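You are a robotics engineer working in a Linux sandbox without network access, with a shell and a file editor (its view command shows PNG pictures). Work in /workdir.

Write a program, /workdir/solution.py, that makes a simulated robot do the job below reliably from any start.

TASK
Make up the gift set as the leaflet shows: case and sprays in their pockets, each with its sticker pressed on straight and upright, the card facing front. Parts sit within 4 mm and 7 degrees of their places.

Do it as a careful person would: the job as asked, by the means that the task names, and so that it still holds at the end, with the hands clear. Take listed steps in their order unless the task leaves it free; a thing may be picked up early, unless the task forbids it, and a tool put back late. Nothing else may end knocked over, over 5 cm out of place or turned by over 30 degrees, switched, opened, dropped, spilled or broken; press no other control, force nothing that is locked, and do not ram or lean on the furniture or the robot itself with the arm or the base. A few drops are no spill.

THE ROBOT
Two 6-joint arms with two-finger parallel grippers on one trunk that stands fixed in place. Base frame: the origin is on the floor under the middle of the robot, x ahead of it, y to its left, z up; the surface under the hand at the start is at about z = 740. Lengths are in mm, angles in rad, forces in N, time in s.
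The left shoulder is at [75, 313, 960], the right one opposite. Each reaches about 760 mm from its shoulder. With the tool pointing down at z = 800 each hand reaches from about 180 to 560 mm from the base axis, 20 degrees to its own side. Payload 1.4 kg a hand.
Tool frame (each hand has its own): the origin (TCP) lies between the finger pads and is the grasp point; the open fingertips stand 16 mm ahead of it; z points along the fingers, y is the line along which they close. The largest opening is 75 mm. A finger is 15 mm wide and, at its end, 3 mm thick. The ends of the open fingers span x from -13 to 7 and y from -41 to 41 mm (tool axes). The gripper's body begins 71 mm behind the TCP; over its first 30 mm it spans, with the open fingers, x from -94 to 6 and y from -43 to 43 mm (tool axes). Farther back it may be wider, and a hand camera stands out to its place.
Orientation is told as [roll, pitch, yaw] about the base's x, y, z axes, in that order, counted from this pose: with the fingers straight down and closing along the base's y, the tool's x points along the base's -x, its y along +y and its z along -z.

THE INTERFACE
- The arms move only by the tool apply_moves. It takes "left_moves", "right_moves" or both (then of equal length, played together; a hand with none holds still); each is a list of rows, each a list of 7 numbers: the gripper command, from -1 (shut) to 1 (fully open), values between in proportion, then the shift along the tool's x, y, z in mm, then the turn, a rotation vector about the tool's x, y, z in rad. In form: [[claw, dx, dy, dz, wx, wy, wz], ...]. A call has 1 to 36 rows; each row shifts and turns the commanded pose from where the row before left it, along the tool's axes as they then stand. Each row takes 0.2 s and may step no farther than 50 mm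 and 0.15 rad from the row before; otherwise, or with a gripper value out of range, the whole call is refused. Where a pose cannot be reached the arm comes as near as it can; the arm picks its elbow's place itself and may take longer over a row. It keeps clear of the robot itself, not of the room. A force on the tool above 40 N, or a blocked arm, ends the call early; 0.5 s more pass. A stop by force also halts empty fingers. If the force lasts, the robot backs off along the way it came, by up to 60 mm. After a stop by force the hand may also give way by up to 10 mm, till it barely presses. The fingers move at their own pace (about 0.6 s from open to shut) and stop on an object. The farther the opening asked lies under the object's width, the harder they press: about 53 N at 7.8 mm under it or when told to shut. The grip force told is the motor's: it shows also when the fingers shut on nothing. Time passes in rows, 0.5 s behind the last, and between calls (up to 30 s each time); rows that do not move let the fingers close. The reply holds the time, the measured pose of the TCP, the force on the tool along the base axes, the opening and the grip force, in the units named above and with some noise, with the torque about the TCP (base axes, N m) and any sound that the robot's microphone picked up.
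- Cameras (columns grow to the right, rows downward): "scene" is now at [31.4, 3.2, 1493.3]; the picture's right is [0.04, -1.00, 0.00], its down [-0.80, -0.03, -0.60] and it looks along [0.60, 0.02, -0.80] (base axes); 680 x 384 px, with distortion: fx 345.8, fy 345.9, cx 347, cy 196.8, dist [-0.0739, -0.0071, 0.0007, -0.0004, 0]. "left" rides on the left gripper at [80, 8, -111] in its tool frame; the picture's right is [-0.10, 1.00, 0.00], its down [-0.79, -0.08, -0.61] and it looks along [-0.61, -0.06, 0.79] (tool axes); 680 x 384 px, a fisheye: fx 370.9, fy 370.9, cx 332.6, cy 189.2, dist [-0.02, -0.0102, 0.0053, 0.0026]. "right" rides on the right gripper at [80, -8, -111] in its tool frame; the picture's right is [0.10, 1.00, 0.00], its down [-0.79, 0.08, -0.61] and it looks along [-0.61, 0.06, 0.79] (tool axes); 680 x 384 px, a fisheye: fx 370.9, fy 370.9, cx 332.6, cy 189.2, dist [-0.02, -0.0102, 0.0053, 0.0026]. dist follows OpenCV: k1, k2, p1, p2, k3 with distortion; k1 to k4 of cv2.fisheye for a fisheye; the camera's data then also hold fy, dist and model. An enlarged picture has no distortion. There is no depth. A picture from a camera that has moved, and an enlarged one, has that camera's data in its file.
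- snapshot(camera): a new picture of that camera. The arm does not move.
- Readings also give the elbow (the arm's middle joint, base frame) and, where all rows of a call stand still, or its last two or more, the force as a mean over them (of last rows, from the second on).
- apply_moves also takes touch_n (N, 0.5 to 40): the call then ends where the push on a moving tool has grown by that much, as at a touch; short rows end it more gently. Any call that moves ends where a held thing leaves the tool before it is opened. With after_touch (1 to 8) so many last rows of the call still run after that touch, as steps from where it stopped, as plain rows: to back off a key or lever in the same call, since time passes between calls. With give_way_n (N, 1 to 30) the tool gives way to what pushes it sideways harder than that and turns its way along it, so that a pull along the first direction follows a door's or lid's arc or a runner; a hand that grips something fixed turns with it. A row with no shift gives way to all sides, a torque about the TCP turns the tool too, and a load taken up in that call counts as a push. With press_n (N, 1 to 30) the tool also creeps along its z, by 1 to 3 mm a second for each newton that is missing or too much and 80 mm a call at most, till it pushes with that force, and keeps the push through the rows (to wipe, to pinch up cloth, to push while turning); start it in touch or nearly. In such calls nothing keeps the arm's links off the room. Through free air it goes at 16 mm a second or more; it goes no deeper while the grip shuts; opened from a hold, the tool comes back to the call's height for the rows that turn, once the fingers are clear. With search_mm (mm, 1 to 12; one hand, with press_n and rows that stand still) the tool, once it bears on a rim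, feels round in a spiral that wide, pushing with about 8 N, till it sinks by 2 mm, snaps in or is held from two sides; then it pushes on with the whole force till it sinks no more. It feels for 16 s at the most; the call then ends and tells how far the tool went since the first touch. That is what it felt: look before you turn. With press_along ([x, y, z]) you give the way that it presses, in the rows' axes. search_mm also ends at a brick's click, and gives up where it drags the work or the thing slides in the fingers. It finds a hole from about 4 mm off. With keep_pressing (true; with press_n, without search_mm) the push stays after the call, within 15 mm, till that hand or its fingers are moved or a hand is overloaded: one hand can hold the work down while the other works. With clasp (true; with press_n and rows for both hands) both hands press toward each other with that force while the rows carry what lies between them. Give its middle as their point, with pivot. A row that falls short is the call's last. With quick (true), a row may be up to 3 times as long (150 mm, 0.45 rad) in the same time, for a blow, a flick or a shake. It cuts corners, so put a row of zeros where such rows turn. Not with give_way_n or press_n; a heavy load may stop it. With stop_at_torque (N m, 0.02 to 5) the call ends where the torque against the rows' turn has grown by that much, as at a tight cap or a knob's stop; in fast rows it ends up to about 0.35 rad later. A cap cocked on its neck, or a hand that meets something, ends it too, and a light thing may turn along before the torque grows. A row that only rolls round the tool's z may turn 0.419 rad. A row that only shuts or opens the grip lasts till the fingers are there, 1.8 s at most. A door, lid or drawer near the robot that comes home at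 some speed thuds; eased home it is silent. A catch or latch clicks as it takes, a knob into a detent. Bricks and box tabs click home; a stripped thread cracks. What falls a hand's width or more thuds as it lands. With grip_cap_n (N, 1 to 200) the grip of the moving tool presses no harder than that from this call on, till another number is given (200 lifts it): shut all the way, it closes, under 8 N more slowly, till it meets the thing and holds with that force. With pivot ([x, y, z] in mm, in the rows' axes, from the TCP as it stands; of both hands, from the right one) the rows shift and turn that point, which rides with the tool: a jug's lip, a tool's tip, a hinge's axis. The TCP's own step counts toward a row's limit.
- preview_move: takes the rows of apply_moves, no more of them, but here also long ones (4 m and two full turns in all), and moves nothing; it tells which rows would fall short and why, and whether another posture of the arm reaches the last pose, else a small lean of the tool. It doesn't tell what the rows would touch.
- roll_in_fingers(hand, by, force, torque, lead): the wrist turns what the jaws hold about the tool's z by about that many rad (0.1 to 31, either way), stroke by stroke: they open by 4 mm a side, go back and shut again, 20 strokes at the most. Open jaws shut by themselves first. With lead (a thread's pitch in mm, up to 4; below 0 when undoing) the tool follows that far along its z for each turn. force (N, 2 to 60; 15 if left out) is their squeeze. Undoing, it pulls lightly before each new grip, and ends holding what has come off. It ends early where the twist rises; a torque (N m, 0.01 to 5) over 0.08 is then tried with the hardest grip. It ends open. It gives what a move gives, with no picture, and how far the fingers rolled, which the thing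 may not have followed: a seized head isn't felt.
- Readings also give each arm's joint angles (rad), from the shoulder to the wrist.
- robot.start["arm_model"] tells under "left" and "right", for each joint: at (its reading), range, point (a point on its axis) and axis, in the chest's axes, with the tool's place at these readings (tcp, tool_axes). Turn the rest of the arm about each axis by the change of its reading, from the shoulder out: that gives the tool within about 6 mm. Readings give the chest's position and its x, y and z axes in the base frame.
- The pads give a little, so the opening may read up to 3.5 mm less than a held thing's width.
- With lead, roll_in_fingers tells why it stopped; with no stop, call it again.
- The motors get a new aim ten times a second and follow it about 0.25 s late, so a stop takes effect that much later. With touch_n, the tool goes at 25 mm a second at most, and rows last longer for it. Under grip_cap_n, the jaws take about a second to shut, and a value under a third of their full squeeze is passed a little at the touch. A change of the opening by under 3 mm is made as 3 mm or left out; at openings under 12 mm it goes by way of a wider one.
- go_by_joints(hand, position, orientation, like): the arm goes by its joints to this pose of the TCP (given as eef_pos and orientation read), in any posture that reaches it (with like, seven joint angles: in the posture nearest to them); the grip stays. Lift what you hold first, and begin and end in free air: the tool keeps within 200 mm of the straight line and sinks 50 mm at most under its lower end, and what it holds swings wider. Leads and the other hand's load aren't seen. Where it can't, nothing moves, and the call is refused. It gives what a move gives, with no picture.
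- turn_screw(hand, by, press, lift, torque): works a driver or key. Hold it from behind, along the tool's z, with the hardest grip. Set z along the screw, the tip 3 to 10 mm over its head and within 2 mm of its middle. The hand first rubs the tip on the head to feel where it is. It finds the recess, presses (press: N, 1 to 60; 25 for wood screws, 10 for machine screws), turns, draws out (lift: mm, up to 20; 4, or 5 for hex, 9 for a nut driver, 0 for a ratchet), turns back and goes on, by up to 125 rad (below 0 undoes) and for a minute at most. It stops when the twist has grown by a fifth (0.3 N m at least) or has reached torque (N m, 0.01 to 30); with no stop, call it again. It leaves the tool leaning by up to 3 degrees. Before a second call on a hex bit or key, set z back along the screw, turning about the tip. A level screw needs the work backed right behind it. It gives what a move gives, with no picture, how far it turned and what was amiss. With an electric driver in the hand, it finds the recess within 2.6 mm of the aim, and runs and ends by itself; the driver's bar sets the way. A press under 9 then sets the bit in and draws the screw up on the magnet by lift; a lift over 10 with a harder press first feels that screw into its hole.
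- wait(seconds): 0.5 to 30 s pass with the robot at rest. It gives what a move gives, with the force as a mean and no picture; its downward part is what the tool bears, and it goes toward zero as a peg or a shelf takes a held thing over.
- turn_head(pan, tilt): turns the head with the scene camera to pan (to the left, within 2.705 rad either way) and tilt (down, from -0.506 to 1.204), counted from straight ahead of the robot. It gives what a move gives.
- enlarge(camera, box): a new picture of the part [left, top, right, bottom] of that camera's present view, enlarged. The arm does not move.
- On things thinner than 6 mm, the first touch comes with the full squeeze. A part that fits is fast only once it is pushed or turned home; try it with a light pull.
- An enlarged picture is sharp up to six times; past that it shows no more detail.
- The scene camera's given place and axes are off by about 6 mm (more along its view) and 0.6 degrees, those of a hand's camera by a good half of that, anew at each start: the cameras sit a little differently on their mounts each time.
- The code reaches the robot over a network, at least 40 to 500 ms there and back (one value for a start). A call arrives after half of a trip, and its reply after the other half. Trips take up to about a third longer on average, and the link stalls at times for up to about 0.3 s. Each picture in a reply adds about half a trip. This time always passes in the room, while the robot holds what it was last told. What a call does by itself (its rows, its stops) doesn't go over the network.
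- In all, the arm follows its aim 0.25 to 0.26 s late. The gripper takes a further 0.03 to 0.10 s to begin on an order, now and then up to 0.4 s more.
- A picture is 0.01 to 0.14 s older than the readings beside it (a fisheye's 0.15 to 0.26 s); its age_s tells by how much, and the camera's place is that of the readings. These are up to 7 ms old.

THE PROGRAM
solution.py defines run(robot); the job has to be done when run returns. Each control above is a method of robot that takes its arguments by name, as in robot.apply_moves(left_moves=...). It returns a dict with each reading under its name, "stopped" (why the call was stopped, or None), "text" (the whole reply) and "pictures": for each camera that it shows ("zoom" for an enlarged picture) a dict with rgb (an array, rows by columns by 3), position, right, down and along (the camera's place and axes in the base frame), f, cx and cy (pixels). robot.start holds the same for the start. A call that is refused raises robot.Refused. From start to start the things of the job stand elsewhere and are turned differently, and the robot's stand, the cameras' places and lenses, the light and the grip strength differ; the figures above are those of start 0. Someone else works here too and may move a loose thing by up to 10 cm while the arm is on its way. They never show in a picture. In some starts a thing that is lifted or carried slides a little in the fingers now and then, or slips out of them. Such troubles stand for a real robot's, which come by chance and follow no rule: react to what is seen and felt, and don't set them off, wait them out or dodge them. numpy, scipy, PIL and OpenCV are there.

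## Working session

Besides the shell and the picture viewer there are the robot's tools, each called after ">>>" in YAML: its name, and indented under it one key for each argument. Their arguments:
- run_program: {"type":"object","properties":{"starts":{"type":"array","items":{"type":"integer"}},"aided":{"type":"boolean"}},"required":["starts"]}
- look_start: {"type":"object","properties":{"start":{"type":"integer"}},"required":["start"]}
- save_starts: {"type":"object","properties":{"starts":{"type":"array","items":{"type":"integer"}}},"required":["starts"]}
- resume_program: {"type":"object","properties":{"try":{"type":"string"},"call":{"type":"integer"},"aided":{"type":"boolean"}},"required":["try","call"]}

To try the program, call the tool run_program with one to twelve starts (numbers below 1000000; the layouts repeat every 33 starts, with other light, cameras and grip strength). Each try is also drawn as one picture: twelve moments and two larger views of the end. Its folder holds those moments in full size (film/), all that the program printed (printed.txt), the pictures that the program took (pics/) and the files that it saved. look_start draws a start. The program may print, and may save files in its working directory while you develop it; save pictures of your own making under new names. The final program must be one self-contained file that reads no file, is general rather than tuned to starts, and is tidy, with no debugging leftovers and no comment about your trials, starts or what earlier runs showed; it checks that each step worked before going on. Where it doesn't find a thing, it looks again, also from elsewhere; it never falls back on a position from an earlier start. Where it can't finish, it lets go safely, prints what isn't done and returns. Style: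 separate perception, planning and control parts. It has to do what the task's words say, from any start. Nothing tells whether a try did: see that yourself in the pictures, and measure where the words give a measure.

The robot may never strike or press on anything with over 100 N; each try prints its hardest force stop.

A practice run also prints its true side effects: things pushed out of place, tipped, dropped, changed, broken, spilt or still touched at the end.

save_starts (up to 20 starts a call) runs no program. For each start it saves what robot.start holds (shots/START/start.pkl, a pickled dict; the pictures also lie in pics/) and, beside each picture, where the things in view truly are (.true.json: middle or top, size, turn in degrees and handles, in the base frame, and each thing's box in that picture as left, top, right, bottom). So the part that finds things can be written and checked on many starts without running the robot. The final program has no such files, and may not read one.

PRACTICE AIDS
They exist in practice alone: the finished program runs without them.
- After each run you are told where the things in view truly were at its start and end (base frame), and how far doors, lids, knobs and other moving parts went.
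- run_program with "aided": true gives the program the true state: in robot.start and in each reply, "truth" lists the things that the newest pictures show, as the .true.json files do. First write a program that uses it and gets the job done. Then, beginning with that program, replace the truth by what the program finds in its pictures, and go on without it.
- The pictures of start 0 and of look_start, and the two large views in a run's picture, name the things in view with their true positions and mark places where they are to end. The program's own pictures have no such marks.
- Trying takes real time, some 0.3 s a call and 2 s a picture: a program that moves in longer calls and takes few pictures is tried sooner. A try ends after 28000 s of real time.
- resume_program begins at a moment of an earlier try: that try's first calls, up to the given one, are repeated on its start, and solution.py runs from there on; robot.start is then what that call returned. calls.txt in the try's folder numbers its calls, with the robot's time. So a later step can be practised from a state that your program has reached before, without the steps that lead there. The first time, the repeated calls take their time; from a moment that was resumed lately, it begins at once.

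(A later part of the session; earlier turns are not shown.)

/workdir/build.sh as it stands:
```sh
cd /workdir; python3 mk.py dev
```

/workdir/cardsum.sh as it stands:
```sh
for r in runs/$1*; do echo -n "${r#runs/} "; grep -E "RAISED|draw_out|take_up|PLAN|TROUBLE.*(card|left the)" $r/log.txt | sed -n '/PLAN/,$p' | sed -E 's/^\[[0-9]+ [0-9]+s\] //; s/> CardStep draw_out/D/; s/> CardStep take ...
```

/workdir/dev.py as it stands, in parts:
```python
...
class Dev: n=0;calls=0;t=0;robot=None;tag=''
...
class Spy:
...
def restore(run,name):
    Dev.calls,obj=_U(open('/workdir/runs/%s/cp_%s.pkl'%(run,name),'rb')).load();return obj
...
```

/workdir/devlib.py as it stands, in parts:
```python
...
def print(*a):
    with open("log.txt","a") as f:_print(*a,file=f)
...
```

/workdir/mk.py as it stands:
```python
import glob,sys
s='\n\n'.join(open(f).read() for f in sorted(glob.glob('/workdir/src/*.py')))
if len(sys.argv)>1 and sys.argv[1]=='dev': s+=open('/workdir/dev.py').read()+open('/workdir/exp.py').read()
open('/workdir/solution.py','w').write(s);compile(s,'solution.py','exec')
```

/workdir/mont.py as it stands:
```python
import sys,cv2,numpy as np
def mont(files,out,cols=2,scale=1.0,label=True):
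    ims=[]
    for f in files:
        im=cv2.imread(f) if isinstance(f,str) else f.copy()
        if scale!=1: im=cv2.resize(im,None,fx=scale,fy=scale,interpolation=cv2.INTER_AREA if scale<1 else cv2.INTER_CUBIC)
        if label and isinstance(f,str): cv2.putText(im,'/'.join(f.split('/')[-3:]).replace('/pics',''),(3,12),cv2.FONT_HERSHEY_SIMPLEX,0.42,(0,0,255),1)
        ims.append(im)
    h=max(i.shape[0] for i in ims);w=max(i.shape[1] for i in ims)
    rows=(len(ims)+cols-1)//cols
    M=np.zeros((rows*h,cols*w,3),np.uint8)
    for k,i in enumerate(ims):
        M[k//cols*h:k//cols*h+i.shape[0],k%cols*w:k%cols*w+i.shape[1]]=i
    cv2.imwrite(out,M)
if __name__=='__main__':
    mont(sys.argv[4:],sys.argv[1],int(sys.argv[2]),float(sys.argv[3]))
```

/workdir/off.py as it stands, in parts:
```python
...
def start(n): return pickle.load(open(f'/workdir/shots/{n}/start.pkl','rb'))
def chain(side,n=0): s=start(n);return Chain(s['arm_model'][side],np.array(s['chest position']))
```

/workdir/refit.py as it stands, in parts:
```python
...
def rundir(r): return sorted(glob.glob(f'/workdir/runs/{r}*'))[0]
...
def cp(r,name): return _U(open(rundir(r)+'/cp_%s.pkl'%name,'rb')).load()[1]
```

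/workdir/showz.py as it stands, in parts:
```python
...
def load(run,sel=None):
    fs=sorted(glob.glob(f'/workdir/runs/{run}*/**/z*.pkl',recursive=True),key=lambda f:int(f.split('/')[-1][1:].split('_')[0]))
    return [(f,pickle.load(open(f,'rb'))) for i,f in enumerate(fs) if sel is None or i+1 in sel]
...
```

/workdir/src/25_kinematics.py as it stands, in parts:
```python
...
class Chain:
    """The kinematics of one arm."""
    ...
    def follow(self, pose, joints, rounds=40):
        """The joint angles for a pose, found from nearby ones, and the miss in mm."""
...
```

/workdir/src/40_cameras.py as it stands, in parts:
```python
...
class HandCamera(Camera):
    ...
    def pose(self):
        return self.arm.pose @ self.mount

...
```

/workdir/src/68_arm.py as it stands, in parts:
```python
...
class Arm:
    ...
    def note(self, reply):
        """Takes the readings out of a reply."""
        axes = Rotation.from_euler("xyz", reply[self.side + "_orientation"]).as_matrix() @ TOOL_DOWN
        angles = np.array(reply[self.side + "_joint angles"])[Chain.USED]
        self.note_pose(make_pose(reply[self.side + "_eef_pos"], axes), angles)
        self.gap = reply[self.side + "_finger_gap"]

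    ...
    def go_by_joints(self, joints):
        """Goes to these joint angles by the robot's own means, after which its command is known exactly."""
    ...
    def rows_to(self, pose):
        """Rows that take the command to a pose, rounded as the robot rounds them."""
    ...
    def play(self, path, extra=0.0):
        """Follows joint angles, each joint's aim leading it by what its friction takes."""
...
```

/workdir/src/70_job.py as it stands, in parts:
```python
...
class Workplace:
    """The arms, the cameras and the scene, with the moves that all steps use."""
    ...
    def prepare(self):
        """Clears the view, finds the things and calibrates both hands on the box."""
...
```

>>> run_program:
  starts: [495011,66,67,68,69,80,81,85]
  aided: true

```text
start 495011: the program ran to its end; ended at 135 s after 93 calls; force stops 0; side effects: none; picture: runs/072_start495011/film.png
truly, at the start (base frame, mm): yellow mask case middle [490.0, 192.0, 759.0], turned -88.0 degrees; pink pocket spray middle [499.0, 347.0, 765.0], turned -95.0 degrees; blue pocket spray middle [496.0, 269.0, 765.0], turned -86.0 degrees; navy sticker middle [556.0, -260.0, 814.0], turned -90.0 degrees; green sticker middle [543.0, -320.0, 814.0], turned -90.0 degrees; orange sticker middle [543.0, -200.0, 814.0], turned -90.0 degrees; yellow greeting card middle [627.0, 290.0, 811.0], turned -90.0 degrees; pen pot middle [-15.0, 630.0, 799.0], turned 180.0 degrees; sticker peel block middle [572.0, -260.0, 781.0], turned -90.0 degrees
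truly, at the end (base frame, mm): yellow mask case middle [490.0, 192.0, 759.0], turned -88.0 degrees; pink pocket spray middle [499.0, 347.0, 765.0], turned -95.0 degrees; blue pocket spray middle [496.0, 269.0, 765.0], turned -86.0 degrees; navy sticker middle [556.0, -260.0, 814.0], turned -90.0 degrees; green sticker middle [543.0, -320.0, 814.0], turned -90.0 degrees; orange sticker middle [543.0, -200.0, 814.0], turned -90.0 degrees; yellow greeting card middle [558.0, 5.0, 814.0], turned -90.0 degrees; sticker peel block middle [572.0, -260.0, 781.0], turned -90.0 degrees; gift box middle [500.0, 5.0, 760.0], turned -90.0 degrees; gift set board middle [545.0, 5.0, 753.0], turned -90.0 degrees; pen pot middle [-15.0, 630.0, 799.0], turned 180.0 degrees; gift set leaflet middle [810.0, 13.0, 873.0], turned -89.0 degrees

start 66: the program ran to its end; ended at 136 s after 92 calls; force stops 0; side effects: none; picture: runs/072_start66/film.png
truly, at the start (base frame, mm): yellow mask case middle [494.0, 172.0, 759.0], turned 89.0 degrees; pink pocket spray middle [499.0, 347.0, 765.0], turned -95.0 degrees; blue pocket spray middle [476.0, 260.0, 765.0], turned 73.0 degrees; navy sticker middle [556.0, -260.0, 814.0], turned -90.0 degrees; green sticker middle [543.0, -320.0, 814.0], turned -90.0 degrees; orange sticker middle [543.0, -200.0, 814.0], turned -90.0 degrees; yellow greeting card middle [628.0, 290.0, 811.0], turned -90.0 degrees; pen pot middle [-15.0, 630.0, 799.0], turned 180.0 degrees; sticker peel block middle [572.0, -260.0, 781.0], turned -90.0 degrees
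truly, at the end (base frame, mm): yellow mask case middle [494.0, 172.0, 759.0], turned 89.0 degrees; pink pocket spray middle [499.0, 347.0, 765.0], turned -95.0 degrees; blue pocket spray middle [476.0, 260.0, 765.0], turned 73.0 degrees; navy sticker middle [556.0, -260.0, 814.0], turned -90.0 degrees; green sticker middle [543.0, -320.0, 814.0], turned -90.0 degrees; orange sticker middle [543.0, -200.0, 814.0], turned -90.0 degrees; yellow greeting card middle [561.0, 6.0, 814.0], turned -90.0 degrees; sticker peel block middle [572.0, -260.0, 781.0], turned -90.0 degrees; gift box middle [500.0, 5.0, 760.0], turned -90.0 degrees; gift set board middle [545.0, 5.0, 753.0], turned -90.0 degrees; pen pot middle [-15.0, 630.0, 799.0], turned 180.0 degrees; gift set leaflet middle [815.0, 2.0, 873.0], turned -89.0 degrees

start 67: the program ran to its end; ended at 141 s after 92 calls; force stops 0; side effects: none; picture: runs/072_start67/film.png
truly, at the start (base frame, mm): yellow mask case middle [490.0, 142.0, 759.0], turned -88.0 degrees; pink pocket spray middle [480.0, 334.0, 765.0], turned 9.0 degrees; blue pocket spray middle [496.0, 219.0, 765.0], turned -86.0 degrees; navy sticker middle [556.0, -310.0, 814.0], turned -90.0 degrees; green sticker middle [543.0, -370.0, 814.0], turned -90.0 degrees; orange sticker middle [543.0, -250.0, 814.0], turned -90.0 degrees; yellow greeting card middle [628.0, 240.0, 811.0], turned -90.0 degrees; pen pot middle [-15.0, 580.0, 799.0], turned 180.0 degrees; sticker peel block middle [572.0, -310.0, 781.0], turned -90.0 degrees
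truly, at the end (base frame, mm): yellow mask case middle [490.0, 142.0, 759.0], turned -88.0 degrees; pink pocket spray middle [480.0, 334.0, 765.0], turned 9.0 degrees; blue pocket spray middle [496.0, 219.0, 765.0], turned -86.0 degrees; navy sticker middle [556.0, -310.0, 814.0], turned -90.0 degrees; green sticker middle [543.0, -370.0, 814.0], turned -90.0 degrees; orange sticker middle [543.0, -250.0, 814.0], turned -90.0 degrees; yellow greeting card middle [559.0, -46.0, 814.0], turned -90.0 degrees; sticker peel block middle [572.0, -310.0, 781.0], turned -90.0 degrees; gift box middle [501.0, -45.0, 760.0], turned -90.0 degrees; gift set board middle [545.0, -45.0, 753.0], turned -90.0 degrees; pen pot middle [-15.0, 580.0, 799.0], turned 180.0 degrees; gift set leaflet middle [807.0, -84.0, 873.0], turned -89.0 degrees

start 68: the program ran to its end; ended at 148 s after 93 calls; force stops 0; side effects: none; picture: runs/072_start68/film.png
truly, at the start (base frame, mm): yellow mask case middle [490.0, 242.0, 759.0], turned -88.0 degrees; pink pocket spray middle [517.0, 426.0, 765.0], turned -17.0 degrees; blue pocket spray middle [496.0, 319.0, 765.0], turned -86.0 degrees; navy sticker middle [556.0, -210.0, 814.0], turned -90.0 degrees; green sticker middle [543.0, -270.0, 814.0], turned -90.0 degrees; orange sticker middle [543.0, -150.0, 814.0], turned -90.0 degrees; yellow greeting card middle [628.0, 340.0, 811.0], turned -90.0 degrees; pen pot middle [-15.0, 680.0, 799.0], turned 180.0 degrees; sticker peel block middle [572.0, -210.0, 781.0], turned -90.0 degrees
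truly, at the end (base frame, mm): yellow mask case middle [490.0, 242.0, 759.0], turned -88.0 degrees; pink pocket spray middle [517.0, 426.0, 765.0], turned -17.0 degrees; blue pocket spray middle [496.0, 319.0, 765.0], turned -86.0 degrees; navy sticker middle [556.0, -210.0, 814.0], turned -90.0 degrees; green sticker middle [543.0, -270.0, 814.0], turned -90.0 degrees; orange sticker middle [543.0, -150.0, 814.0], turned -90.0 degrees; yellow greeting card middle [561.0, 55.0, 814.0], turned -90.0 degrees; sticker peel block middle [572.0, -210.0, 781.0], turned -90.0 degrees; gift box middle [500.0, 55.0, 760.0], turned -90.0 degrees; gift set board middle [545.0, 55.0, 753.0], turned -90.0 degrees; pen pot middle [-15.0, 680.0, 799.0], turned 180.0 degrees; gift set leaflet middle [813.0, -4.0, 873.0], turned -91.0 degrees

start 69: the program ran to its end; ended at 155 s after 110 calls; force stops 0; side effects: none; picture: runs/072_start69/film.png
truly, at the start (base frame, mm): yellow mask case middle [490.0, 192.0, 759.0], turned -88.0 degrees; pink pocket spray middle [499.0, 347.0, 765.0], turned -95.0 degrees; blue pocket spray middle [496.0, 269.0, 765.0], turned -86.0 degrees; navy sticker middle [556.0, -260.0, 814.0], turned -90.0 degrees; green sticker middle [543.0, -320.0, 814.0], turned -90.0 degrees; orange sticker middle [543.0, -200.0, 814.0], turned -90.0 degrees; yellow greeting card middle [628.0, 290.0, 811.0], turned -90.0 degrees; pen pot middle [-15.0, 630.0, 799.0], turned 180.0 degrees; sticker peel block middle [572.0, -260.0, 781.0], turned -90.0 degrees
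truly, at the end (base frame, mm): yellow mask case middle [490.0, 192.0, 759.0], turned -88.0 degrees; pink pocket spray middle [500.0, 347.0, 765.0], turned -95.0 degrees; blue pocket spray middle [496.0, 269.0, 765.0], turned -86.0 degrees; navy sticker middle [556.0, -260.0, 814.0], turned -90.0 degrees; green sticker middle [543.0, -320.0, 814.0], turned -90.0 degrees; orange sticker middle [543.0, -200.0, 814.0], turned -90.0 degrees; yellow greeting card middle [563.0, 6.0, 814.0], turned -90.0 degrees; sticker peel block middle [572.0, -260.0, 781.0], turned -90.0 degrees; gift box middle [500.0, 5.0, 760.0], turned -90.0 degrees; gift set board middle [545.0, 5.0, 753.0], turned -90.0 degrees; pen pot middle [-15.0, 630.0, 799.0], turned 180.0 degrees; gift set leaflet middle [820.0, 50.0, 873.0], turned -88.0 degrees

start 80: the program ran to its end; ended at 131 s after 93 calls; force stops 0; side effects: none; picture: runs/072_start80/film.png
truly, at the start (base frame, mm): yellow mask case middle [490.0, 242.0, 759.0], turned -88.0 degrees; pink pocket spray middle [514.0, 420.0, 765.0], turned 20.0 degrees; blue pocket spray middle [496.0, 319.0, 765.0], turned -86.0 degrees; navy sticker middle [556.0, -210.0, 814.0], turned -90.0 degrees; green sticker middle [543.0, -270.0, 814.0], turned -90.0 degrees; orange sticker middle [543.0, -150.0, 814.0], turned -90.0 degrees; yellow greeting card middle [628.0, 340.0, 811.0], turned -90.0 degrees; gift box middle [500.0, 55.0, 760.0], turned -90.0 degrees; sticker peel block middle [572.0, -210.0, 781.0], turned -90.0 degrees; gift set board middle [545.0, 55.0, 753.0], turned -90.0 degrees
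truly, at the end (base frame, mm): yellow mask case middle [490.0, 242.0, 759.0], turned -88.0 degrees; pink pocket spray middle [514.0, 420.0, 765.0], turned 20.0 degrees; blue pocket spray middle [496.0, 319.0, 765.0], turned -86.0 degrees; navy sticker middle [556.0, -210.0, 814.0], turned -90.0 degrees; green sticker middle [543.0, -270.0, 814.0], turned -90.0 degrees; orange sticker middle [543.0, -150.0, 814.0], turned -90.0 degrees; yellow greeting card middle [560.0, 55.0, 814.0], turned -90.0 degrees; sticker peel block middle [572.0, -210.0, 781.0], turned -90.0 degrees; gift box middle [500.0, 55.0, 760.0], turned -90.0 degrees; gift set board middle [545.0, 55.0, 753.0], turned -90.0 degrees; pen pot middle [-15.0, 680.0, 799.0], turned 180.0 degrees; gift set leaflet middle [816.0, -6.0, 873.0], turned -87.0 degrees

start 81: the program ran to its end; ended at 90 s after 74 calls; force stops 0; side effects: gift card is still touched; picture: runs/072_start81/film.png
truly, at the start (base frame, mm): yellow mask case middle [490.0, 192.0, 759.0], turned -88.0 degrees; pink pocket spray middle [499.0, 347.0, 765.0], turned -95.0 degrees; blue pocket spray middle [496.0, 269.0, 765.0], turned -86.0 degrees; navy sticker middle [556.0, -260.0, 814.0], turned -90.0 degrees; green sticker middle [543.0, -320.0, 814.0], turned -90.0 degrees; orange sticker middle [543.0, -200.0, 814.0], turned -90.0 degrees; yellow greeting card middle [628.0, 290.0, 811.0], turned -90.0 degrees; pen pot middle [-15.0, 630.0, 799.0], turned 180.0 degrees; sticker peel block middle [572.0, -260.0, 781.0], turned -90.0 degrees
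truly, at the end (base frame, mm): yellow mask case middle [490.0, 192.0, 759.0], turned -88.0 degrees; pink pocket spray middle [500.0, 347.0, 765.0], turned -95.0 degrees; blue pocket spray middle [496.0, 269.0, 765.0], turned -86.0 degrees; navy sticker middle [556.0, -260.0, 814.0], turned -90.0 degrees; green sticker middle [543.0, -320.0, 814.0], turned -90.0 degrees; orange sticker middle [543.0, -200.0, 814.0], turned -90.0 degrees; yellow greeting card middle [635.0, 289.0, 811.0], turned -90.0 degrees; sticker peel block middle [572.0, -260.0, 781.0], turned -90.0 degrees; gift box middle [500.0, 5.0, 760.0], turned -90.0 degrees; gift set board middle [545.0, 5.0, 753.0], turned -90.0 degrees; gift set leaflet middle [821.0, 3.0, 873.0], turned -93.0 degrees
Gave up on 'the card in its slot': the left arm was stopped: it cannot go there.

start 85: the program ran to its end; ended at 167 s after 94 calls; force stops 0; side effects: none; picture: runs/072_start85/film.png
truly, at the start (base frame, mm): yellow mask case middle [490.0, 242.0, 759.0], turned -88.0 degrees; pink pocket spray middle [506.0, 426.0, 765.0], turned 33.0 degrees; blue pocket spray middle [496.0, 319.0, 765.0], turned -86.0 degrees; navy sticker middle [556.0, -210.0, 814.0], turned -90.0 degrees; green sticker middle [543.0, -270.0, 814.0], turned -90.0 degrees; orange sticker middle [543.0, -150.0, 814.0], turned -90.0 degrees; yellow greeting card middle [628.0, 340.0, 811.0], turned -90.0 degrees; pen pot middle [-15.0, 680.0, 799.0], turned 180.0 degrees; sticker peel block middle [572.0, -210.0, 781.0], turned -90.0 degrees
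truly, at the end (base frame, mm): yellow mask case middle [490.0, 242.0, 759.0], turned -88.0 degrees; pink pocket spray middle [506.0, 426.0, 765.0], turned 33.0 degrees; blue pocket spray middle [496.0, 319.0, 765.0], turned -86.0 degrees; navy sticker middle [556.0, -210.0, 814.0], turned -90.0 degrees; green sticker middle [543.0, -270.0, 814.0], turned -90.0 degrees; orange sticker middle [543.0, -150.0, 814.0], turned -90.0 degrees; yellow greeting card middle [565.0, 54.0, 814.0], turned -90.0 degrees; sticker peel block middle [572.0, -210.0, 781.0], turned -90.0 degrees; gift box middle [500.0, 55.0, 760.0], turned -90.0 degrees; gift set board middle [545.0, 55.0, 753.0], turned -90.0 degrees; pen pot middle [-15.0, 680.0, 799.0], turned 180.0 degrees; gift set leaflet middle [821.0, 35.0, 873.0], turned -92.0 degrees
```

```bash
cd /workdir; sh cardsum.sh 072; sed -n '/CHECKPOINT card/,$p' runs/072_start81/log.txt | cut -c1-330; tail -16 runs/072_start81/moves.txt | cut -c1-170
```

```text
072_start495011 t21 D 10.0(644,814,1) T 10.0(623,803,25) 
072_start66 t21 D 10.0(649,809,4) T 10.0(624,804,23) 
072_start67 t20 D 10.0(646,809,4) T 10.0(625,805,23) 
072_start68 t23 D 10.0(644,827,5) T 10.0(614,822,24) 
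072_start69 t20 D ! 0.0(629,811,1) D -0.25(632,823,2) D 10.0(653,809,3) T 10.0(628,805,21) 
072_start80 t18 D 10.0(646,809,3) T 10.0(627,806,19) 
072_start81 t24 D ! 0.0(631,811,1) D 0.0(633,824,2) D 
072_start85 t21 D 10.0(650,809,3) T 10.0(623,804,24) 
[39 46s] CHECKPOINT card call 39
[40 46s]  fit 17 align_head v [25] sup 0.99 seen 1.00 d [ 0.1  0.1 -0.1] [-0.  0.  0.]deg -> [499.4  12.4 771.9] rpy[-0.   0.   0.8]
[42 46s]  fit 18 fit_standing_card v [27] sup 0.95 seen 0.60 d [ 5.7  2.3 -0.2] [-0.2 -2.2  0.5]deg -> [623.7 298.3 749.8] rpy[-0.2 -2.2  0.5]
[42 46s] PLAN tilt 24 lean 46 stop [-150.  270.  -32.]
[45 54s]  fit 19 fit_landmark v [28] sup 0.83 seen 0.91 d [ 2.6 -2.4 -2.3] [-0.5 -0.4 -0.1]deg -> [501.9   9.8 769.7] rpy[-0.5 -0.4  0.6]
[46 54s]  fit 20 fit_landmark v [29] sup 0.84 seen 0.91 d [-0. -0.  0.] [ 0. -0. -0.]deg -> [499.3  12.2 772. ] rpy[ 0.  -0.   0.7]
[46 54s] > CardStep approach
[50 61s]  fit 21 fit_standing_card v [30] sup 0.92 seen 0.55 d [ 7.6  0.2 -3. ] [ 0.2 -0.  -0.1]deg -> [631.2 298.5 746.8] rpy[-0.  -2.2  0.4]
[53 64s]  fit 22 fit_standing_card v [31] sup 0.92 seen 0.55 d [ 4.  -0.3  0.2] [-0.  -0.2 -0. ]deg -> [635.2 298.2 747. ] rpy[-0.1 -2.4  0.4]
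[53 64s] > CardStep draw_out
[59 74s] STOPPED apply_moves stopped in row 1 (left hand): the held thing left the tool; the commanded pose is now the measured one
[59 74s] TEXT ['stopped in row 1 (left hand): the held thing left the tool; the commanded pose is now the measured one']
[59 74s] TROUBLE the left arm was stopped: stopped in row 1 (left hand): the held thing left the tool; the commanded pose is now the measured one
[60 74s] RAISED 0.0 CARD true [631.0, 289.0, 811.0] yaw 0.0 tilt 1
[60 74s] > CardStep draw_out
[70 85s] RAISED 0.0 CARD true [633.0, 289.0, 824.0] yaw 0.0 tilt 2
[70 85s] > CardStep draw_out
[71 87s] TEXT ["left hand out of reach, approached as far as the arm can: row 1 (row 1: the arm can't take that pose from this posture; short by 0.0 mm and 0.122 rad)"]
[71 87s] TROUBLE the left arm was stopped: it cannot go there
[71 87s] > CardStep let_go
[73 89s] TEXT ["left hand out of reach, approached as far as the arm can: row 1 (row 1: the arm can't take that pose from this posture; short by 42.0 mm and 0.017 rad)"]
[73 89s] TROUBLE the left arm was stopped: it cannot go there
[73 89s] > CardStep let_go
[74 90s] TROUBLE a pose is out of reach
[74 90s] END CARD true [635.0, 289.0, 811.0] yaw 0.0 tilt 5
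51 l approach to [627.6 298.5 878.3] len 42.6 err [-4.7  1.  -0.9] [ 0.2  0.9 -0. ]deg F [-9.3  0.   0.5] gap 48.1
55 l draw_out to [639.6 298.2 833.5] len 46.6 err [ 1.4 -1.5  1.6] [-0.2 -0.1 -0.1]deg F [-1.8 -0.4  0.7] gap 48.1
56 l settle to [639.6 298.2 833.5] len 2.6 err [1.5 0.3 0.8] [ 0.2 -0.5 -0. ]deg F [ 2.1  0.1 -0.2] gap 48.1
58 l draw_out to [639.6 298.2 833.5] len 1.5 err [3.8 0.2 3.7] [-0.  -0.9  0.2]deg F [5.7 0.3 1.4] gap 24.8
62 l draw_out to [639.6 298.2 833.5] len 2.4 err [3.6 0.6 2.1] [ 0.2 -1.1  0. ]deg F [6.1 0.5 0. ] gap 48.1
63 l settle to [639.6 298.2 833.5] len 4.2 err [4.5 0.3 2.2] [ 0.1 -1.2 -0. ]deg F [-5.9 -0.3  0.6] gap 48.1
64 l settle to [639.6 298.2 833.5] len 5.0 err [3.1 0.2 1.4] [-0.  -0.8  0.1]deg F [-8.4  0.2 -1.8] gap 48.1
65 l settle to [639.6 298.2 833.5] len 3.4 err [1.6 0.2 1.7] [ 0.  -0.4  0. ]deg F [ 3.8  1.1 -0.5] gap 48.1
66 l settle to [639.6 298.2 833.5] len 2.3 err [0.5 0.2 1. ] [ 0.  -0.3  0. ]deg F [9.1 0.9 1.3] gap 48.1
68 l draw_out to [639.6 298.2 833.5] len 1.3 err [3.5 0.4 0.5] [ 0.  -0.6  0. ]deg F [-13.5  -1.5   0.8] gap 24.6
69 l draw_out to [639.6 298.2 857.5] len 23.7 err [ 4.8  0.5 -9. ] [ 0.  -0.9  0. ]deg F [ 1.3  1.2 -3. ] gap 24.3
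```

```bash
cd /workdir; tail -8 runs/072_start81/calls.txt | cut -c1-300; cat > t36.py <<'E'
from refit import *
np.set_printoptions(precision=2,suppress=True,linewidth=200)
run=sys.argv[1];W=cp(run,'card');ch=W.left.chain
f=open(rundir(run)+'/stiff.pkl','rb');R=[]
while True:
    try: R.append(pickle.load(f))
    except EOFError: break
print('low',ch.low,'high',ch.high,'shift',W.left.calibration.state[24:],'offs',W.left.calibration.state[:6]*1e3)
for side,cmd,j,F,T,by in R[-int(sys.argv[2]):]:
    jc,m=ch.follow(cmd,j)
    print(side[0],by.ljust(10),'j',j,'cmd j',jc,'miss %.1f'%m,cmd[:3,3].round(1))
E
python t36.py 072_start81 20
```

```text
67 82.8 s apply_moves
68 84.0 s apply_moves
69 85.2 s apply_moves
70 85.2 s enlarge
71 86.8 s apply_moves
72 88.2 s apply_moves
73 89.1 s apply_moves
74 90.3 s apply_moves
low [-2.58 -1.54  0.35 -1.54  0.03 -2.06] high [3.02 2.06 3.05 1.54 3.11 2.06] shift [-26.86   8.87   0.09] offs [ -1.21  -7.26  -2.01 -95.13  -1.69  27.18]
r fetch      j [ 0.01  0.44  1.67  0.9   0.77 -1.4 ] cmd j [0.98 2.02 0.35 1.54 2.04 2.06] miss 532.0 [ 457.  -203.9  904.2]
l swing      j [-0.06  0.87  0.94  1.01  1.54  1.49] cmd j [-0.05  0.88  0.94  0.99  1.54  1.5 ] miss 0.0 [611.2 280.5 897.6]
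l g          j [-0.06  0.87  0.95  1.    1.53  1.49] cmd j [-0.05  0.88  0.94  0.99  1.54  1.5 ] miss 0.0 [611.2 280.5 897.6]
l move       j [-0.06  1.02  0.8   1.02  1.55  1.49] cmd j [-0.05  1.04  0.78  1.02  1.56  1.5 ] miss 0.0 [630.6 284.  862. ]
l g          j [-0.06  1.02  0.8   1.02  1.55  1.49] cmd j [-0.05  1.04  0.78  1.02  1.56  1.5 ] miss 0.0 [630.6 284.  862. ]
l move       j [-0.05  1.13  0.75  0.93  1.54  1.5 ] cmd j [-0.05  1.14  0.76  0.91  1.54  1.5 ] miss 0.0 [646.7 280.  819.7]
l move       j [-0.06  1.12  0.78  0.92  1.55  1.49] cmd j [-0.07  1.11  0.78  0.91  1.56  1.48] miss 0.0 [645.2 295.1 829.7]
l g          j [-0.06  1.13  0.78  0.92  1.56  1.49] cmd j [-0.07  1.11  0.78  0.91  1.56  1.48] miss 0.0 [645.2 295.1 829.7]
l move       j [-0.06  1.13  0.76  0.92  1.55  1.5 ] cmd j [-0.06  1.14  0.75  0.86  1.54  1.51] miss 0.0 [663.1 288.5 831.3]
l g          j [-0.06  1.13  0.76  0.93  1.54  1.49] cmd j [-0.06  1.13  0.76  0.95  1.55  1.49] miss 0.0 [639.9 288.  823.2]
l move       j [-0.06  1.12  0.78  0.9   1.55  1.49] cmd j [-0.06  1.12  0.78  0.92  1.56  1.49] miss 0.0 [643.7 290.8 821.9]
l move       j [-0.06  1.13  0.77  0.91  1.55  1.5 ] cmd j [-0.06  1.14  0.76  0.94  1.54  1.5 ] miss 0.0 [642.  288.2 817.8]
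l move       j [-0.06  1.13  0.77  0.91  1.55  1.5 ] cmd j [-0.06  1.13  0.77  0.94  1.55  1.5 ] miss 0.0 [639.9 288.6 822.1]
l move       j [-0.06  1.13  0.77  0.92  1.55  1.49] cmd j [-0.06  1.12  0.77  0.94  1.55  1.48] miss 0.0 [639.4 288.8 823.4]
l move       j [-0.06  1.12  0.78  0.92  1.55  1.49] cmd j [-0.06  1.13  0.78  0.95  1.55  1.49] miss 0.0 [635.2 288.1 815.6]
l g          j [-0.06  1.13  0.78  0.93  1.55  1.49] cmd j [-0.06  1.13  0.78  0.95  1.55  1.49] miss 0.0 [635.2 288.1 815.6]
l move       j [-0.06  1.14  0.76  0.92  1.55  1.49] cmd j [-0.06  1.12  0.75  0.84  1.55  1.5 ] miss 0.0 [668.8 289.7 839.3]
l move       j [-0.06  1.13  0.71  0.97  1.55  1.49] cmd j [-0.06  1.09  0.67  0.94  1.55  1.5 ] miss 0.0 [667.8 290.  875.3]
l g          j [-0.06  1.14  0.69  1.    1.55  1.49] cmd j [-0.06  1.13  0.7   0.99  1.55  1.49] miss 0.0 [643.7 289.6 836.3]
l g          j [-0.06  1.25  0.46  1.15  1.55  1.49] cmd j [-0.06  1.22  0.48  1.16  1.55  1.49] miss 0.0 [642.7 289.3 844.4]
```

View /workdir/runs/072_start81/film.png

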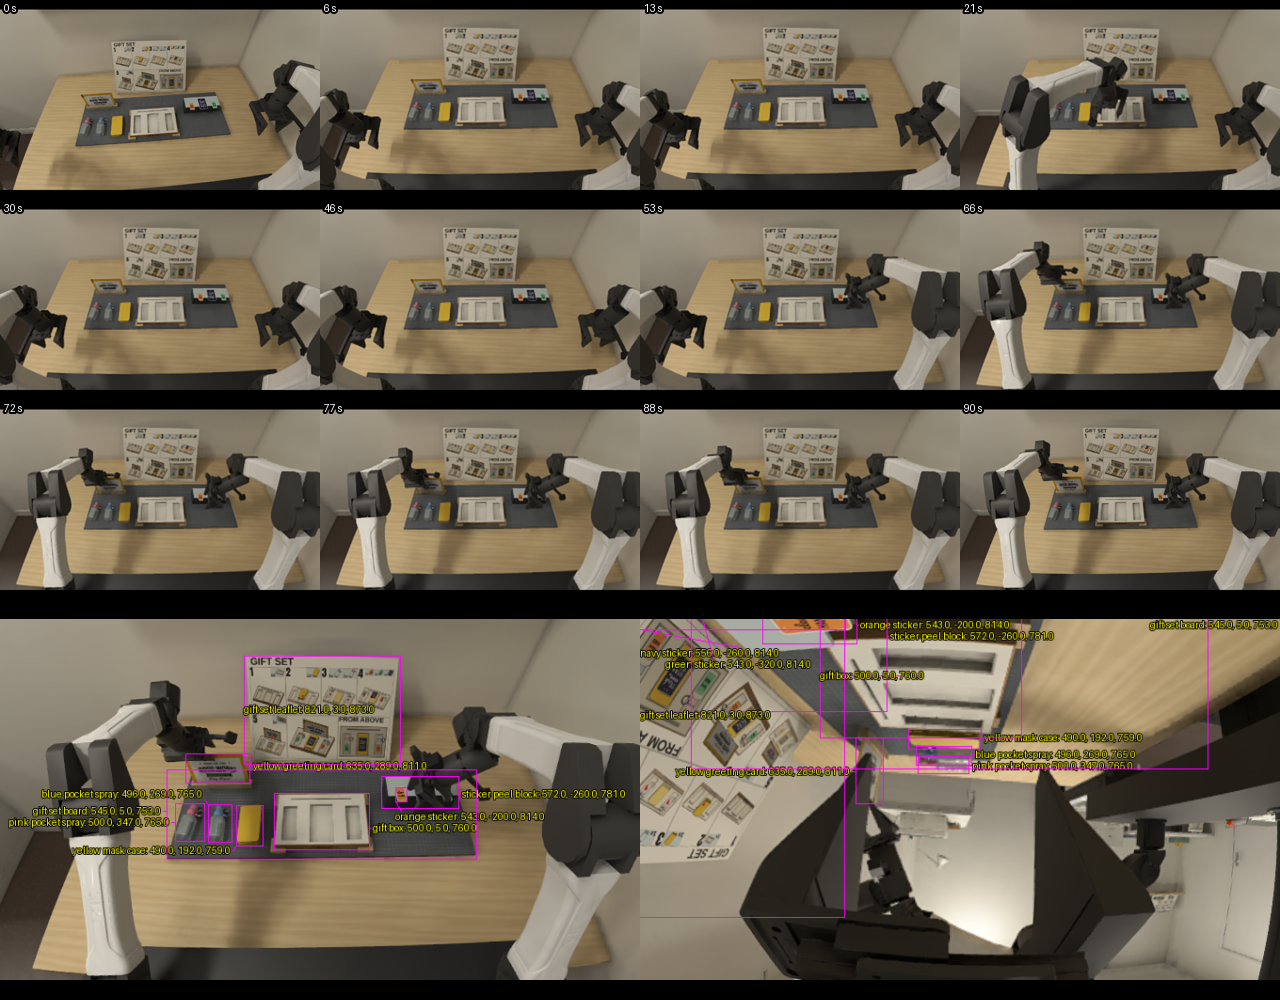

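```bash
cd /workdir; cat > exp.py <<'E'
def run(robot):
    R=Spy(robot);W=restore('072_start81','card');A=W.left
    def show(r):
        A.note(r);raw=np.array(r['left_joint angles'])
        print('raw',raw,'derived',A.joints,'FK(raw)-read',(A.chain.pose(raw[Chain.USED])[:3,3]-A.read_pose[:3,3]).round(1),'elbow',r['left_elbow'],'pos',r['left_eef_pos'])
    show(robot.start)
    print(robot.start['chest position'],robot.start['arm_model']['left'])
    for d in (0,):
        print(robot.preview_move(left_moves=[[0,0,0,0,0,0,0]])['text'][-400:])
    A.command=A.read_pose
    r=robot.apply_moves(left_moves=[[0.3,0,0,0,0,0,0]]*3);show(r);print(r['text'][-300:])
    r=robot.apply_moves(left_moves=[[0.3,0,0,-10,0,0,0]]*3);show(r);print(r['text'][-300:])
    r=robot.apply_moves(left_moves=[[0.3,0,0,-10,0,0,0]]*3);show(r);print(r['text'][-300:])
E
sh build.sh
```

```text
(no output)
```

>>> resume_program:
  try: "072_start81"
  call: 69

```text
start 81: the program ran to its end; ended at 89 s after 4 calls; force stops 0; side effects: none; picture: runs/073_start81/film.png
truly, at the start (base frame, mm): yellow mask case middle [490.0, 192.0, 759.0], turned -88.0 degrees; pink pocket spray middle [499.0, 347.0, 765.0], turned -95.0 degrees; blue pocket spray middle [496.0, 269.0, 765.0], turned -86.0 degrees; navy sticker middle [556.0, -260.0, 814.0], turned -90.0 degrees; green sticker middle [543.0, -320.0, 814.0], turned -90.0 degrees; orange sticker middle [543.0, -200.0, 814.0], turned -90.0 degrees; yellow greeting card middle [628.0, 290.0, 811.0], turned -90.0 degrees; pen pot middle [-15.0, 630.0, 799.0], turned 180.0 degrees; sticker peel block middle [572.0, -260.0, 781.0], turned -90.0 degrees
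truly, at the end (base frame, mm): yellow mask case middle [490.0, 192.0, 759.0], turned -88.0 degrees; pink pocket spray middle [500.0, 347.0, 765.0], turned -95.0 degrees; blue pocket spray middle [496.0, 269.0, 765.0], turned -86.0 degrees; navy sticker middle [556.0, -260.0, 814.0], turned -90.0 degrees; green sticker middle [543.0, -320.0, 814.0], turned -90.0 degrees; orange sticker middle [543.0, -200.0, 814.0], turned -90.0 degrees; yellow greeting card middle [634.0, 290.0, 811.0], turned -90.0 degrees; sticker peel block middle [572.0, -260.0, 781.0], turned -90.0 degrees; gift box middle [500.0, 5.0, 760.0], turned -90.0 degrees; gift set board middle [545.0, 5.0, 753.0], turned -90.0 degrees; gift set leaflet middle [821.0, 3.0, 873.0], turned -93.0 degrees
raw [-0.06  1.13  0.    0.7   0.97  1.55  1.49] derived [-0.06  1.13  0.7   0.97  1.55  1.49] FK(raw)-read [0.2 0.1 0. ] elbow [318.9, 315.8, 1071.8] pos [648.0, 289.5, 837.7]
[-0.0, -0.0, 960.0] {'at': [-0.72449, 0.07994, 0.0, 1.78111, 1.27304, 1.58266, -0.71733], 'range': [[-2.58309, 3.01942], [-1.53589, 2.05949], [0.0, 0.0], [0.03491, 3.05433], [-1.53589, 1.53589], [0.03491, 3.10669], [-2.05949, 2.05949]], 'point': [[60.0, 300.0, -40.9], [75.0, 313.2, 0.0], [75.0, 313.2, 0.0], [90.8, 327.2, 263.2], [279.4, 494.2, 250.5], [309.4, 520.7, 176.8], [279.8, 495.0, 141.2]], 'axis': [[0.0, 0.0, -1.0], [-0.6627, 0.7489, 0.0], [0.0, 0.0, 0.0], [-0.6627, 0.7489, 0.0], [-0.6627, 0.7489, 0.0], [0.7489, 0.6627, 0.0076], [0.0022, -0.0139, 0.9999]], 'slides': [False, False, False, False, False, False, False], 'tcp': [235.5, 496.5, 10.3], 'tool_axes': [[-1.0, -0.0071, 0.0021], [-0.0071, 0.9999, 0.014], [-0.0022, 0.0139, -0.9999]]}
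every row is in reach
raw [-0.06  1.13  0.    0.7   0.99  1.55  1.49] derived [-0.06  1.14  0.7   0.99  1.55  1.49] FK(raw)-read [-0.  -0.4  0.2] elbow [318.9, 315.8, 1071.8] pos [643.9, 289.7, 836.4]
ight_joint angles: [0.014, 0.438, 0.0, 1.667, 0.897, 0.771, -1.395]
right_elbow: [191.8, -298.0, 1199.0]
left joints allow a turn about the tool's z of: [0.349, -0.524]
chest position: [-0.0, -0.0, 960.0]
chest axes: [[1.0, 0.0, 0.0], [0.0, 1.0, 0.0], [0.0, 0.0, 1.0]]
head pan, tilt: [-0.002, 0.948]
raw [-0.06  1.24  0.    0.43  1.18  1.55  1.49] derived [-0.06  1.24  0.43  1.18  1.55  1.49] FK(raw)-read [ 0.2 -0.1 -0. ] elbow [328.8, 316.8, 1045.0] pos [646.1, 289.6, 850.7]

right_joint angles: [0.014, 0.438, 0.0, 1.667, 0.897, 0.771, -1.395]
right_elbow: [191.8, -298.0, 1199.0]
left joints allow a turn about the tool's z of: [0.0, -0.524]
chest position: [-0.0, -0.0, 960.0]
chest axes: [[1.0, 0.0, 0.0], [0.0, 1.0, 0.0], [0.0, 0.0, 1.0]]
head pan, tilt: [-0.002, 0.948]
raw [-0.06  1.15  0.    0.48  1.17  1.55  1.49] derived [-0.06  1.15  0.48  1.17  1.55  1.49] FK(raw)-read [ 0.2 -0.1 -0.1] elbow [321.1, 315.8, 1067.0] pos [648.6, 289.7, 886.9]

right_joint angles: [0.014, 0.438, 0.0, 1.667, 0.897, 0.771, -1.395]
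right_elbow: [191.8, -298.0, 1199.0]
left joints allow a turn about the tool's z of: [0.0, -0.524]
chest position: [-0.0, -0.0, 960.0]
chest axes: [[1.0, 0.0, 0.0], [0.0, 1.0, 0.0], [0.0, 0.0, 1.0]]
head pan, tilt: [-0.002, 0.948]
```

```bash
cd /workdir; cat > exp.py <<'E'
def run(robot):
    R=Spy(robot);W=Workplace(R);W.prepare()
    for A in (W.left,W.right):
        print(A.side,'shift',A.calibration.state[24:].round(1),'offs',(A.calibration.state[:6]*1e3).round(0))
    A=W.left
    j=np.array([-0.06,0.75,1.0,1.1,1.55,1.49]);A.go_by_joints(np.array([-0.06,0.55,1.2,1.1,1.55,1.49]));A.go_by_joints(j)
    keep=A.command;rows=[];els=[]
    for e in np.arange(0.98,0.27,-0.02):
        d=1.0-e;rows+=A.rows_to(A.chain.pose(j+[0,d/2,-d,d/2,0,0]));els.append(round(e,2))
    A.command=keep
    t=robot.preview_move(left_moves=rows)['text'];print(len(rows),t[:500])
    for e in (0.9,0.8,0.7,0.65,0.6,0.55,0.5,0.45,0.4):
        d=1.0-e;q=j+[0,d/2,-d,d/2,0,0]
        try: A.play([q])
        except Trouble: print('fail',e,Dev.robot.last['text'][:200]);break
        print(e,A.joints[1:4].round(2),end='; ')
E
sh build.sh
```

```text
(no output)
```

>>> run_program:
  starts: [81,80,15]

```text
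start 81: the program ran to its end; ended at 57 s after 51 calls; force stops 0; side effects: none; picture: runs/074_start81/film.png
truly, at the start (base frame, mm): yellow mask case middle [490.0, 192.0, 759.0], turned -88.0 degrees; pink pocket spray middle [499.0, 347.0, 765.0], turned -95.0 degrees; blue pocket spray middle [496.0, 269.0, 765.0], turned -86.0 degrees; navy sticker middle [556.0, -260.0, 814.0], turned -90.0 degrees; green sticker middle [543.0, -320.0, 814.0], turned -90.0 degrees; orange sticker middle [543.0, -200.0, 814.0], turned -90.0 degrees; yellow greeting card middle [628.0, 290.0, 811.0], turned -90.0 degrees; pen pot middle [-15.0, 630.0, 799.0], turned 180.0 degrees; sticker peel block middle [572.0, -260.0, 781.0], turned -90.0 degrees
truly, at the end (base frame, mm): yellow mask case middle [490.0, 192.0, 759.0], turned -88.0 degrees; pink pocket spray middle [499.0, 347.0, 765.0], turned -95.0 degrees; blue pocket spray middle [496.0, 269.0, 765.0], turned -86.0 degrees; navy sticker middle [556.0, -260.0, 814.0], turned -90.0 degrees; green sticker middle [543.0, -320.0, 814.0], turned -90.0 degrees; orange sticker middle [543.0, -200.0, 814.0], turned -90.0 degrees; yellow greeting card middle [628.0, 290.0, 811.0], turned -90.0 degrees; gift set board middle [545.0, 5.0, 753.0], turned -90.0 degrees; gift box middle [500.0, 5.0, 760.0], turned -90.0 degrees; gift set leaflet middle [821.0, 3.0, 873.0], turned -93.0 degrees; sticker peel block middle [572.0, -260.0, 781.0], turned -90.0 degrees
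left shift [-26.5   9.6  -0. ] offs [  1.  -6.  -7. -90.  -1.  30.]
right shift [10.  4. -0.] offs [ 14.   2.   0.  31.  17. -47.]
36 every row is in reach
0.9 [0.8  0.89 1.16]; 0.8 [0.85 0.8  1.2 ]; 0.7 [0.91 0.69 1.26]; 0.65 [0.93 0.63 1.29]; 0.6 [0.95 0.59 1.31]; 0.55 [1.   0.53 1.36]; 0.5 [1.04 0.44 1.39]; 0.45 [1.01 0.46 1.35]; 0.4 [1.08 0.39 1.42];

start 80: the program ran to its end; ended at 56 s after 51 calls; force stops 0; side effects: none; picture: runs/074_start80/film.png
truly, at the start (base frame, mm): yellow mask case middle [490.0, 242.0, 759.0], turned -88.0 degrees; pink pocket spray middle [514.0, 420.0, 765.0], turned 20.0 degrees; blue pocket spray middle [496.0, 319.0, 765.0], turned -86.0 degrees; navy sticker middle [556.0, -210.0, 814.0], turned -90.0 degrees; green sticker middle [543.0, -270.0, 814.0], turned -90.0 degrees; orange sticker middle [543.0, -150.0, 814.0], turned -90.0 degrees; yellow greeting card middle [628.0, 340.0, 811.0], turned -90.0 degrees; gift box middle [500.0, 55.0, 760.0], turned -90.0 degrees; sticker peel block middle [572.0, -210.0, 781.0], turned -90.0 degrees; gift set board middle [545.0, 55.0, 753.0], turned -90.0 degrees
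truly, at the end (base frame, mm): yellow mask case middle [490.0, 242.0, 759.0], turned -88.0 degrees; pink pocket spray middle [514.0, 420.0, 765.0], turned 20.0 degrees; blue pocket spray middle [496.0, 319.0, 765.0], turned -86.0 degrees; navy sticker middle [556.0, -210.0, 814.0], turned -90.0 degrees; green sticker middle [543.0, -270.0, 814.0], turned -90.0 degrees; orange sticker middle [543.0, -150.0, 814.0], turned -90.0 degrees; yellow greeting card middle [628.0, 340.0, 811.0], turned -90.0 degrees; gift set board middle [545.0, 55.0, 753.0], turned -90.0 degrees; gift box middle [500.0, 55.0, 760.0], turned -90.0 degrees; gift set leaflet middle [816.0, -6.0, 873.0], turned -87.0 degrees; sticker peel block middle [572.0, -210.0, 781.0], turned -90.0 degrees
left shift [12.1 13.1 -0.3] offs [ 7.  3.  2. 29. 11. -6.]
right shift [ 7.9  3.8 -0.2] offs [15.  3. -9. 10. 20. 45.]
36 every row is in reach
0.9 [0.8  0.89 1.16]; 0.8 [0.85 0.8  1.2 ]; 0.7 [0.91 0.69 1.25]; 0.65 [0.93 0.64 1.28]; 0.6 [0.95 0.6  1.3 ]; 0.55 [0.97 0.55 1.33]; 0.5 [1.01 0.49 1.36]; 0.45 [1.02 0.45 1.38]; 0.4 [1.06 0.39 1.39];

start 15: the program ran to its end; ended at 59 s after 51 calls; force stops 0; side effects: none; picture: runs/074_start15/film.png
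truly, at the start (base frame, mm): yellow mask case middle [490.0, 192.0, 759.0], turned -88.0 degrees; pink pocket spray middle [499.0, 347.0, 765.0], turned -95.0 degrees; blue pocket spray middle [496.0, 269.0, 765.0], turned -86.0 degrees; navy sticker middle [556.0, -260.0, 814.0], turned -90.0 degrees; green sticker middle [543.0, -320.0, 814.0], turned -90.0 degrees; orange sticker middle [543.0, -200.0, 814.0], turned -90.0 degrees; yellow greeting card middle [628.0, 290.0, 811.0], turned -90.0 degrees; pen pot middle [-15.0, 630.0, 799.0], turned 180.0 degrees; sticker peel block middle [572.0, -260.0, 781.0], turned -90.0 degrees; marker pen middle [-70.0, 760.0, 759.0], turned -172.0 degrees
truly, at the end (base frame, mm): yellow mask case middle [490.0, 192.0, 759.0], turned -88.0 degrees; pink pocket spray middle [499.0, 347.0, 765.0], turned -95.0 degrees; blue pocket spray middle [496.0, 269.0, 765.0], turned -86.0 degrees; navy sticker middle [556.0, -260.0, 814.0], turned -90.0 degrees; green sticker middle [543.0, -320.0, 814.0], turned -90.0 degrees; orange sticker middle [543.0, -200.0, 814.0], turned -90.0 degrees; yellow greeting card middle [628.0, 290.0, 811.0], turned -90.0 degrees; gift set board middle [545.0, 5.0, 753.0], turned -90.0 degrees; gift box middle [500.0, 5.0, 760.0], turned -90.0 degrees; gift set leaflet middle [821.0, 3.0, 873.0], turned -93.0 degrees; sticker peel block middle [572.0, -260.0, 781.0], turned -90.0 degrees
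left shift [-27.7   7.1  -0.3] offs [  1.  -2. -11. -91.  -3.  19.]
right shift [6.5 6.  0. ] offs [  3.   2.   0.  34.  19. -43.]
36 every row is in reach
0.9 [0.81 0.89 1.16]; 0.8 [0.85 0.79 1.21]; 0.7 [0.91 0.69 1.27]; 0.65 [0.92 0.65 1.28]; 0.6 [0.96 0.59 1.32]; 0.55 [0.98 0.55 1.33]; 0.5 [1.01 0.49 1.36]; 0.45 [1.05 0.46 1.39]; 0.4 [1.09 0.36 1.45];
```

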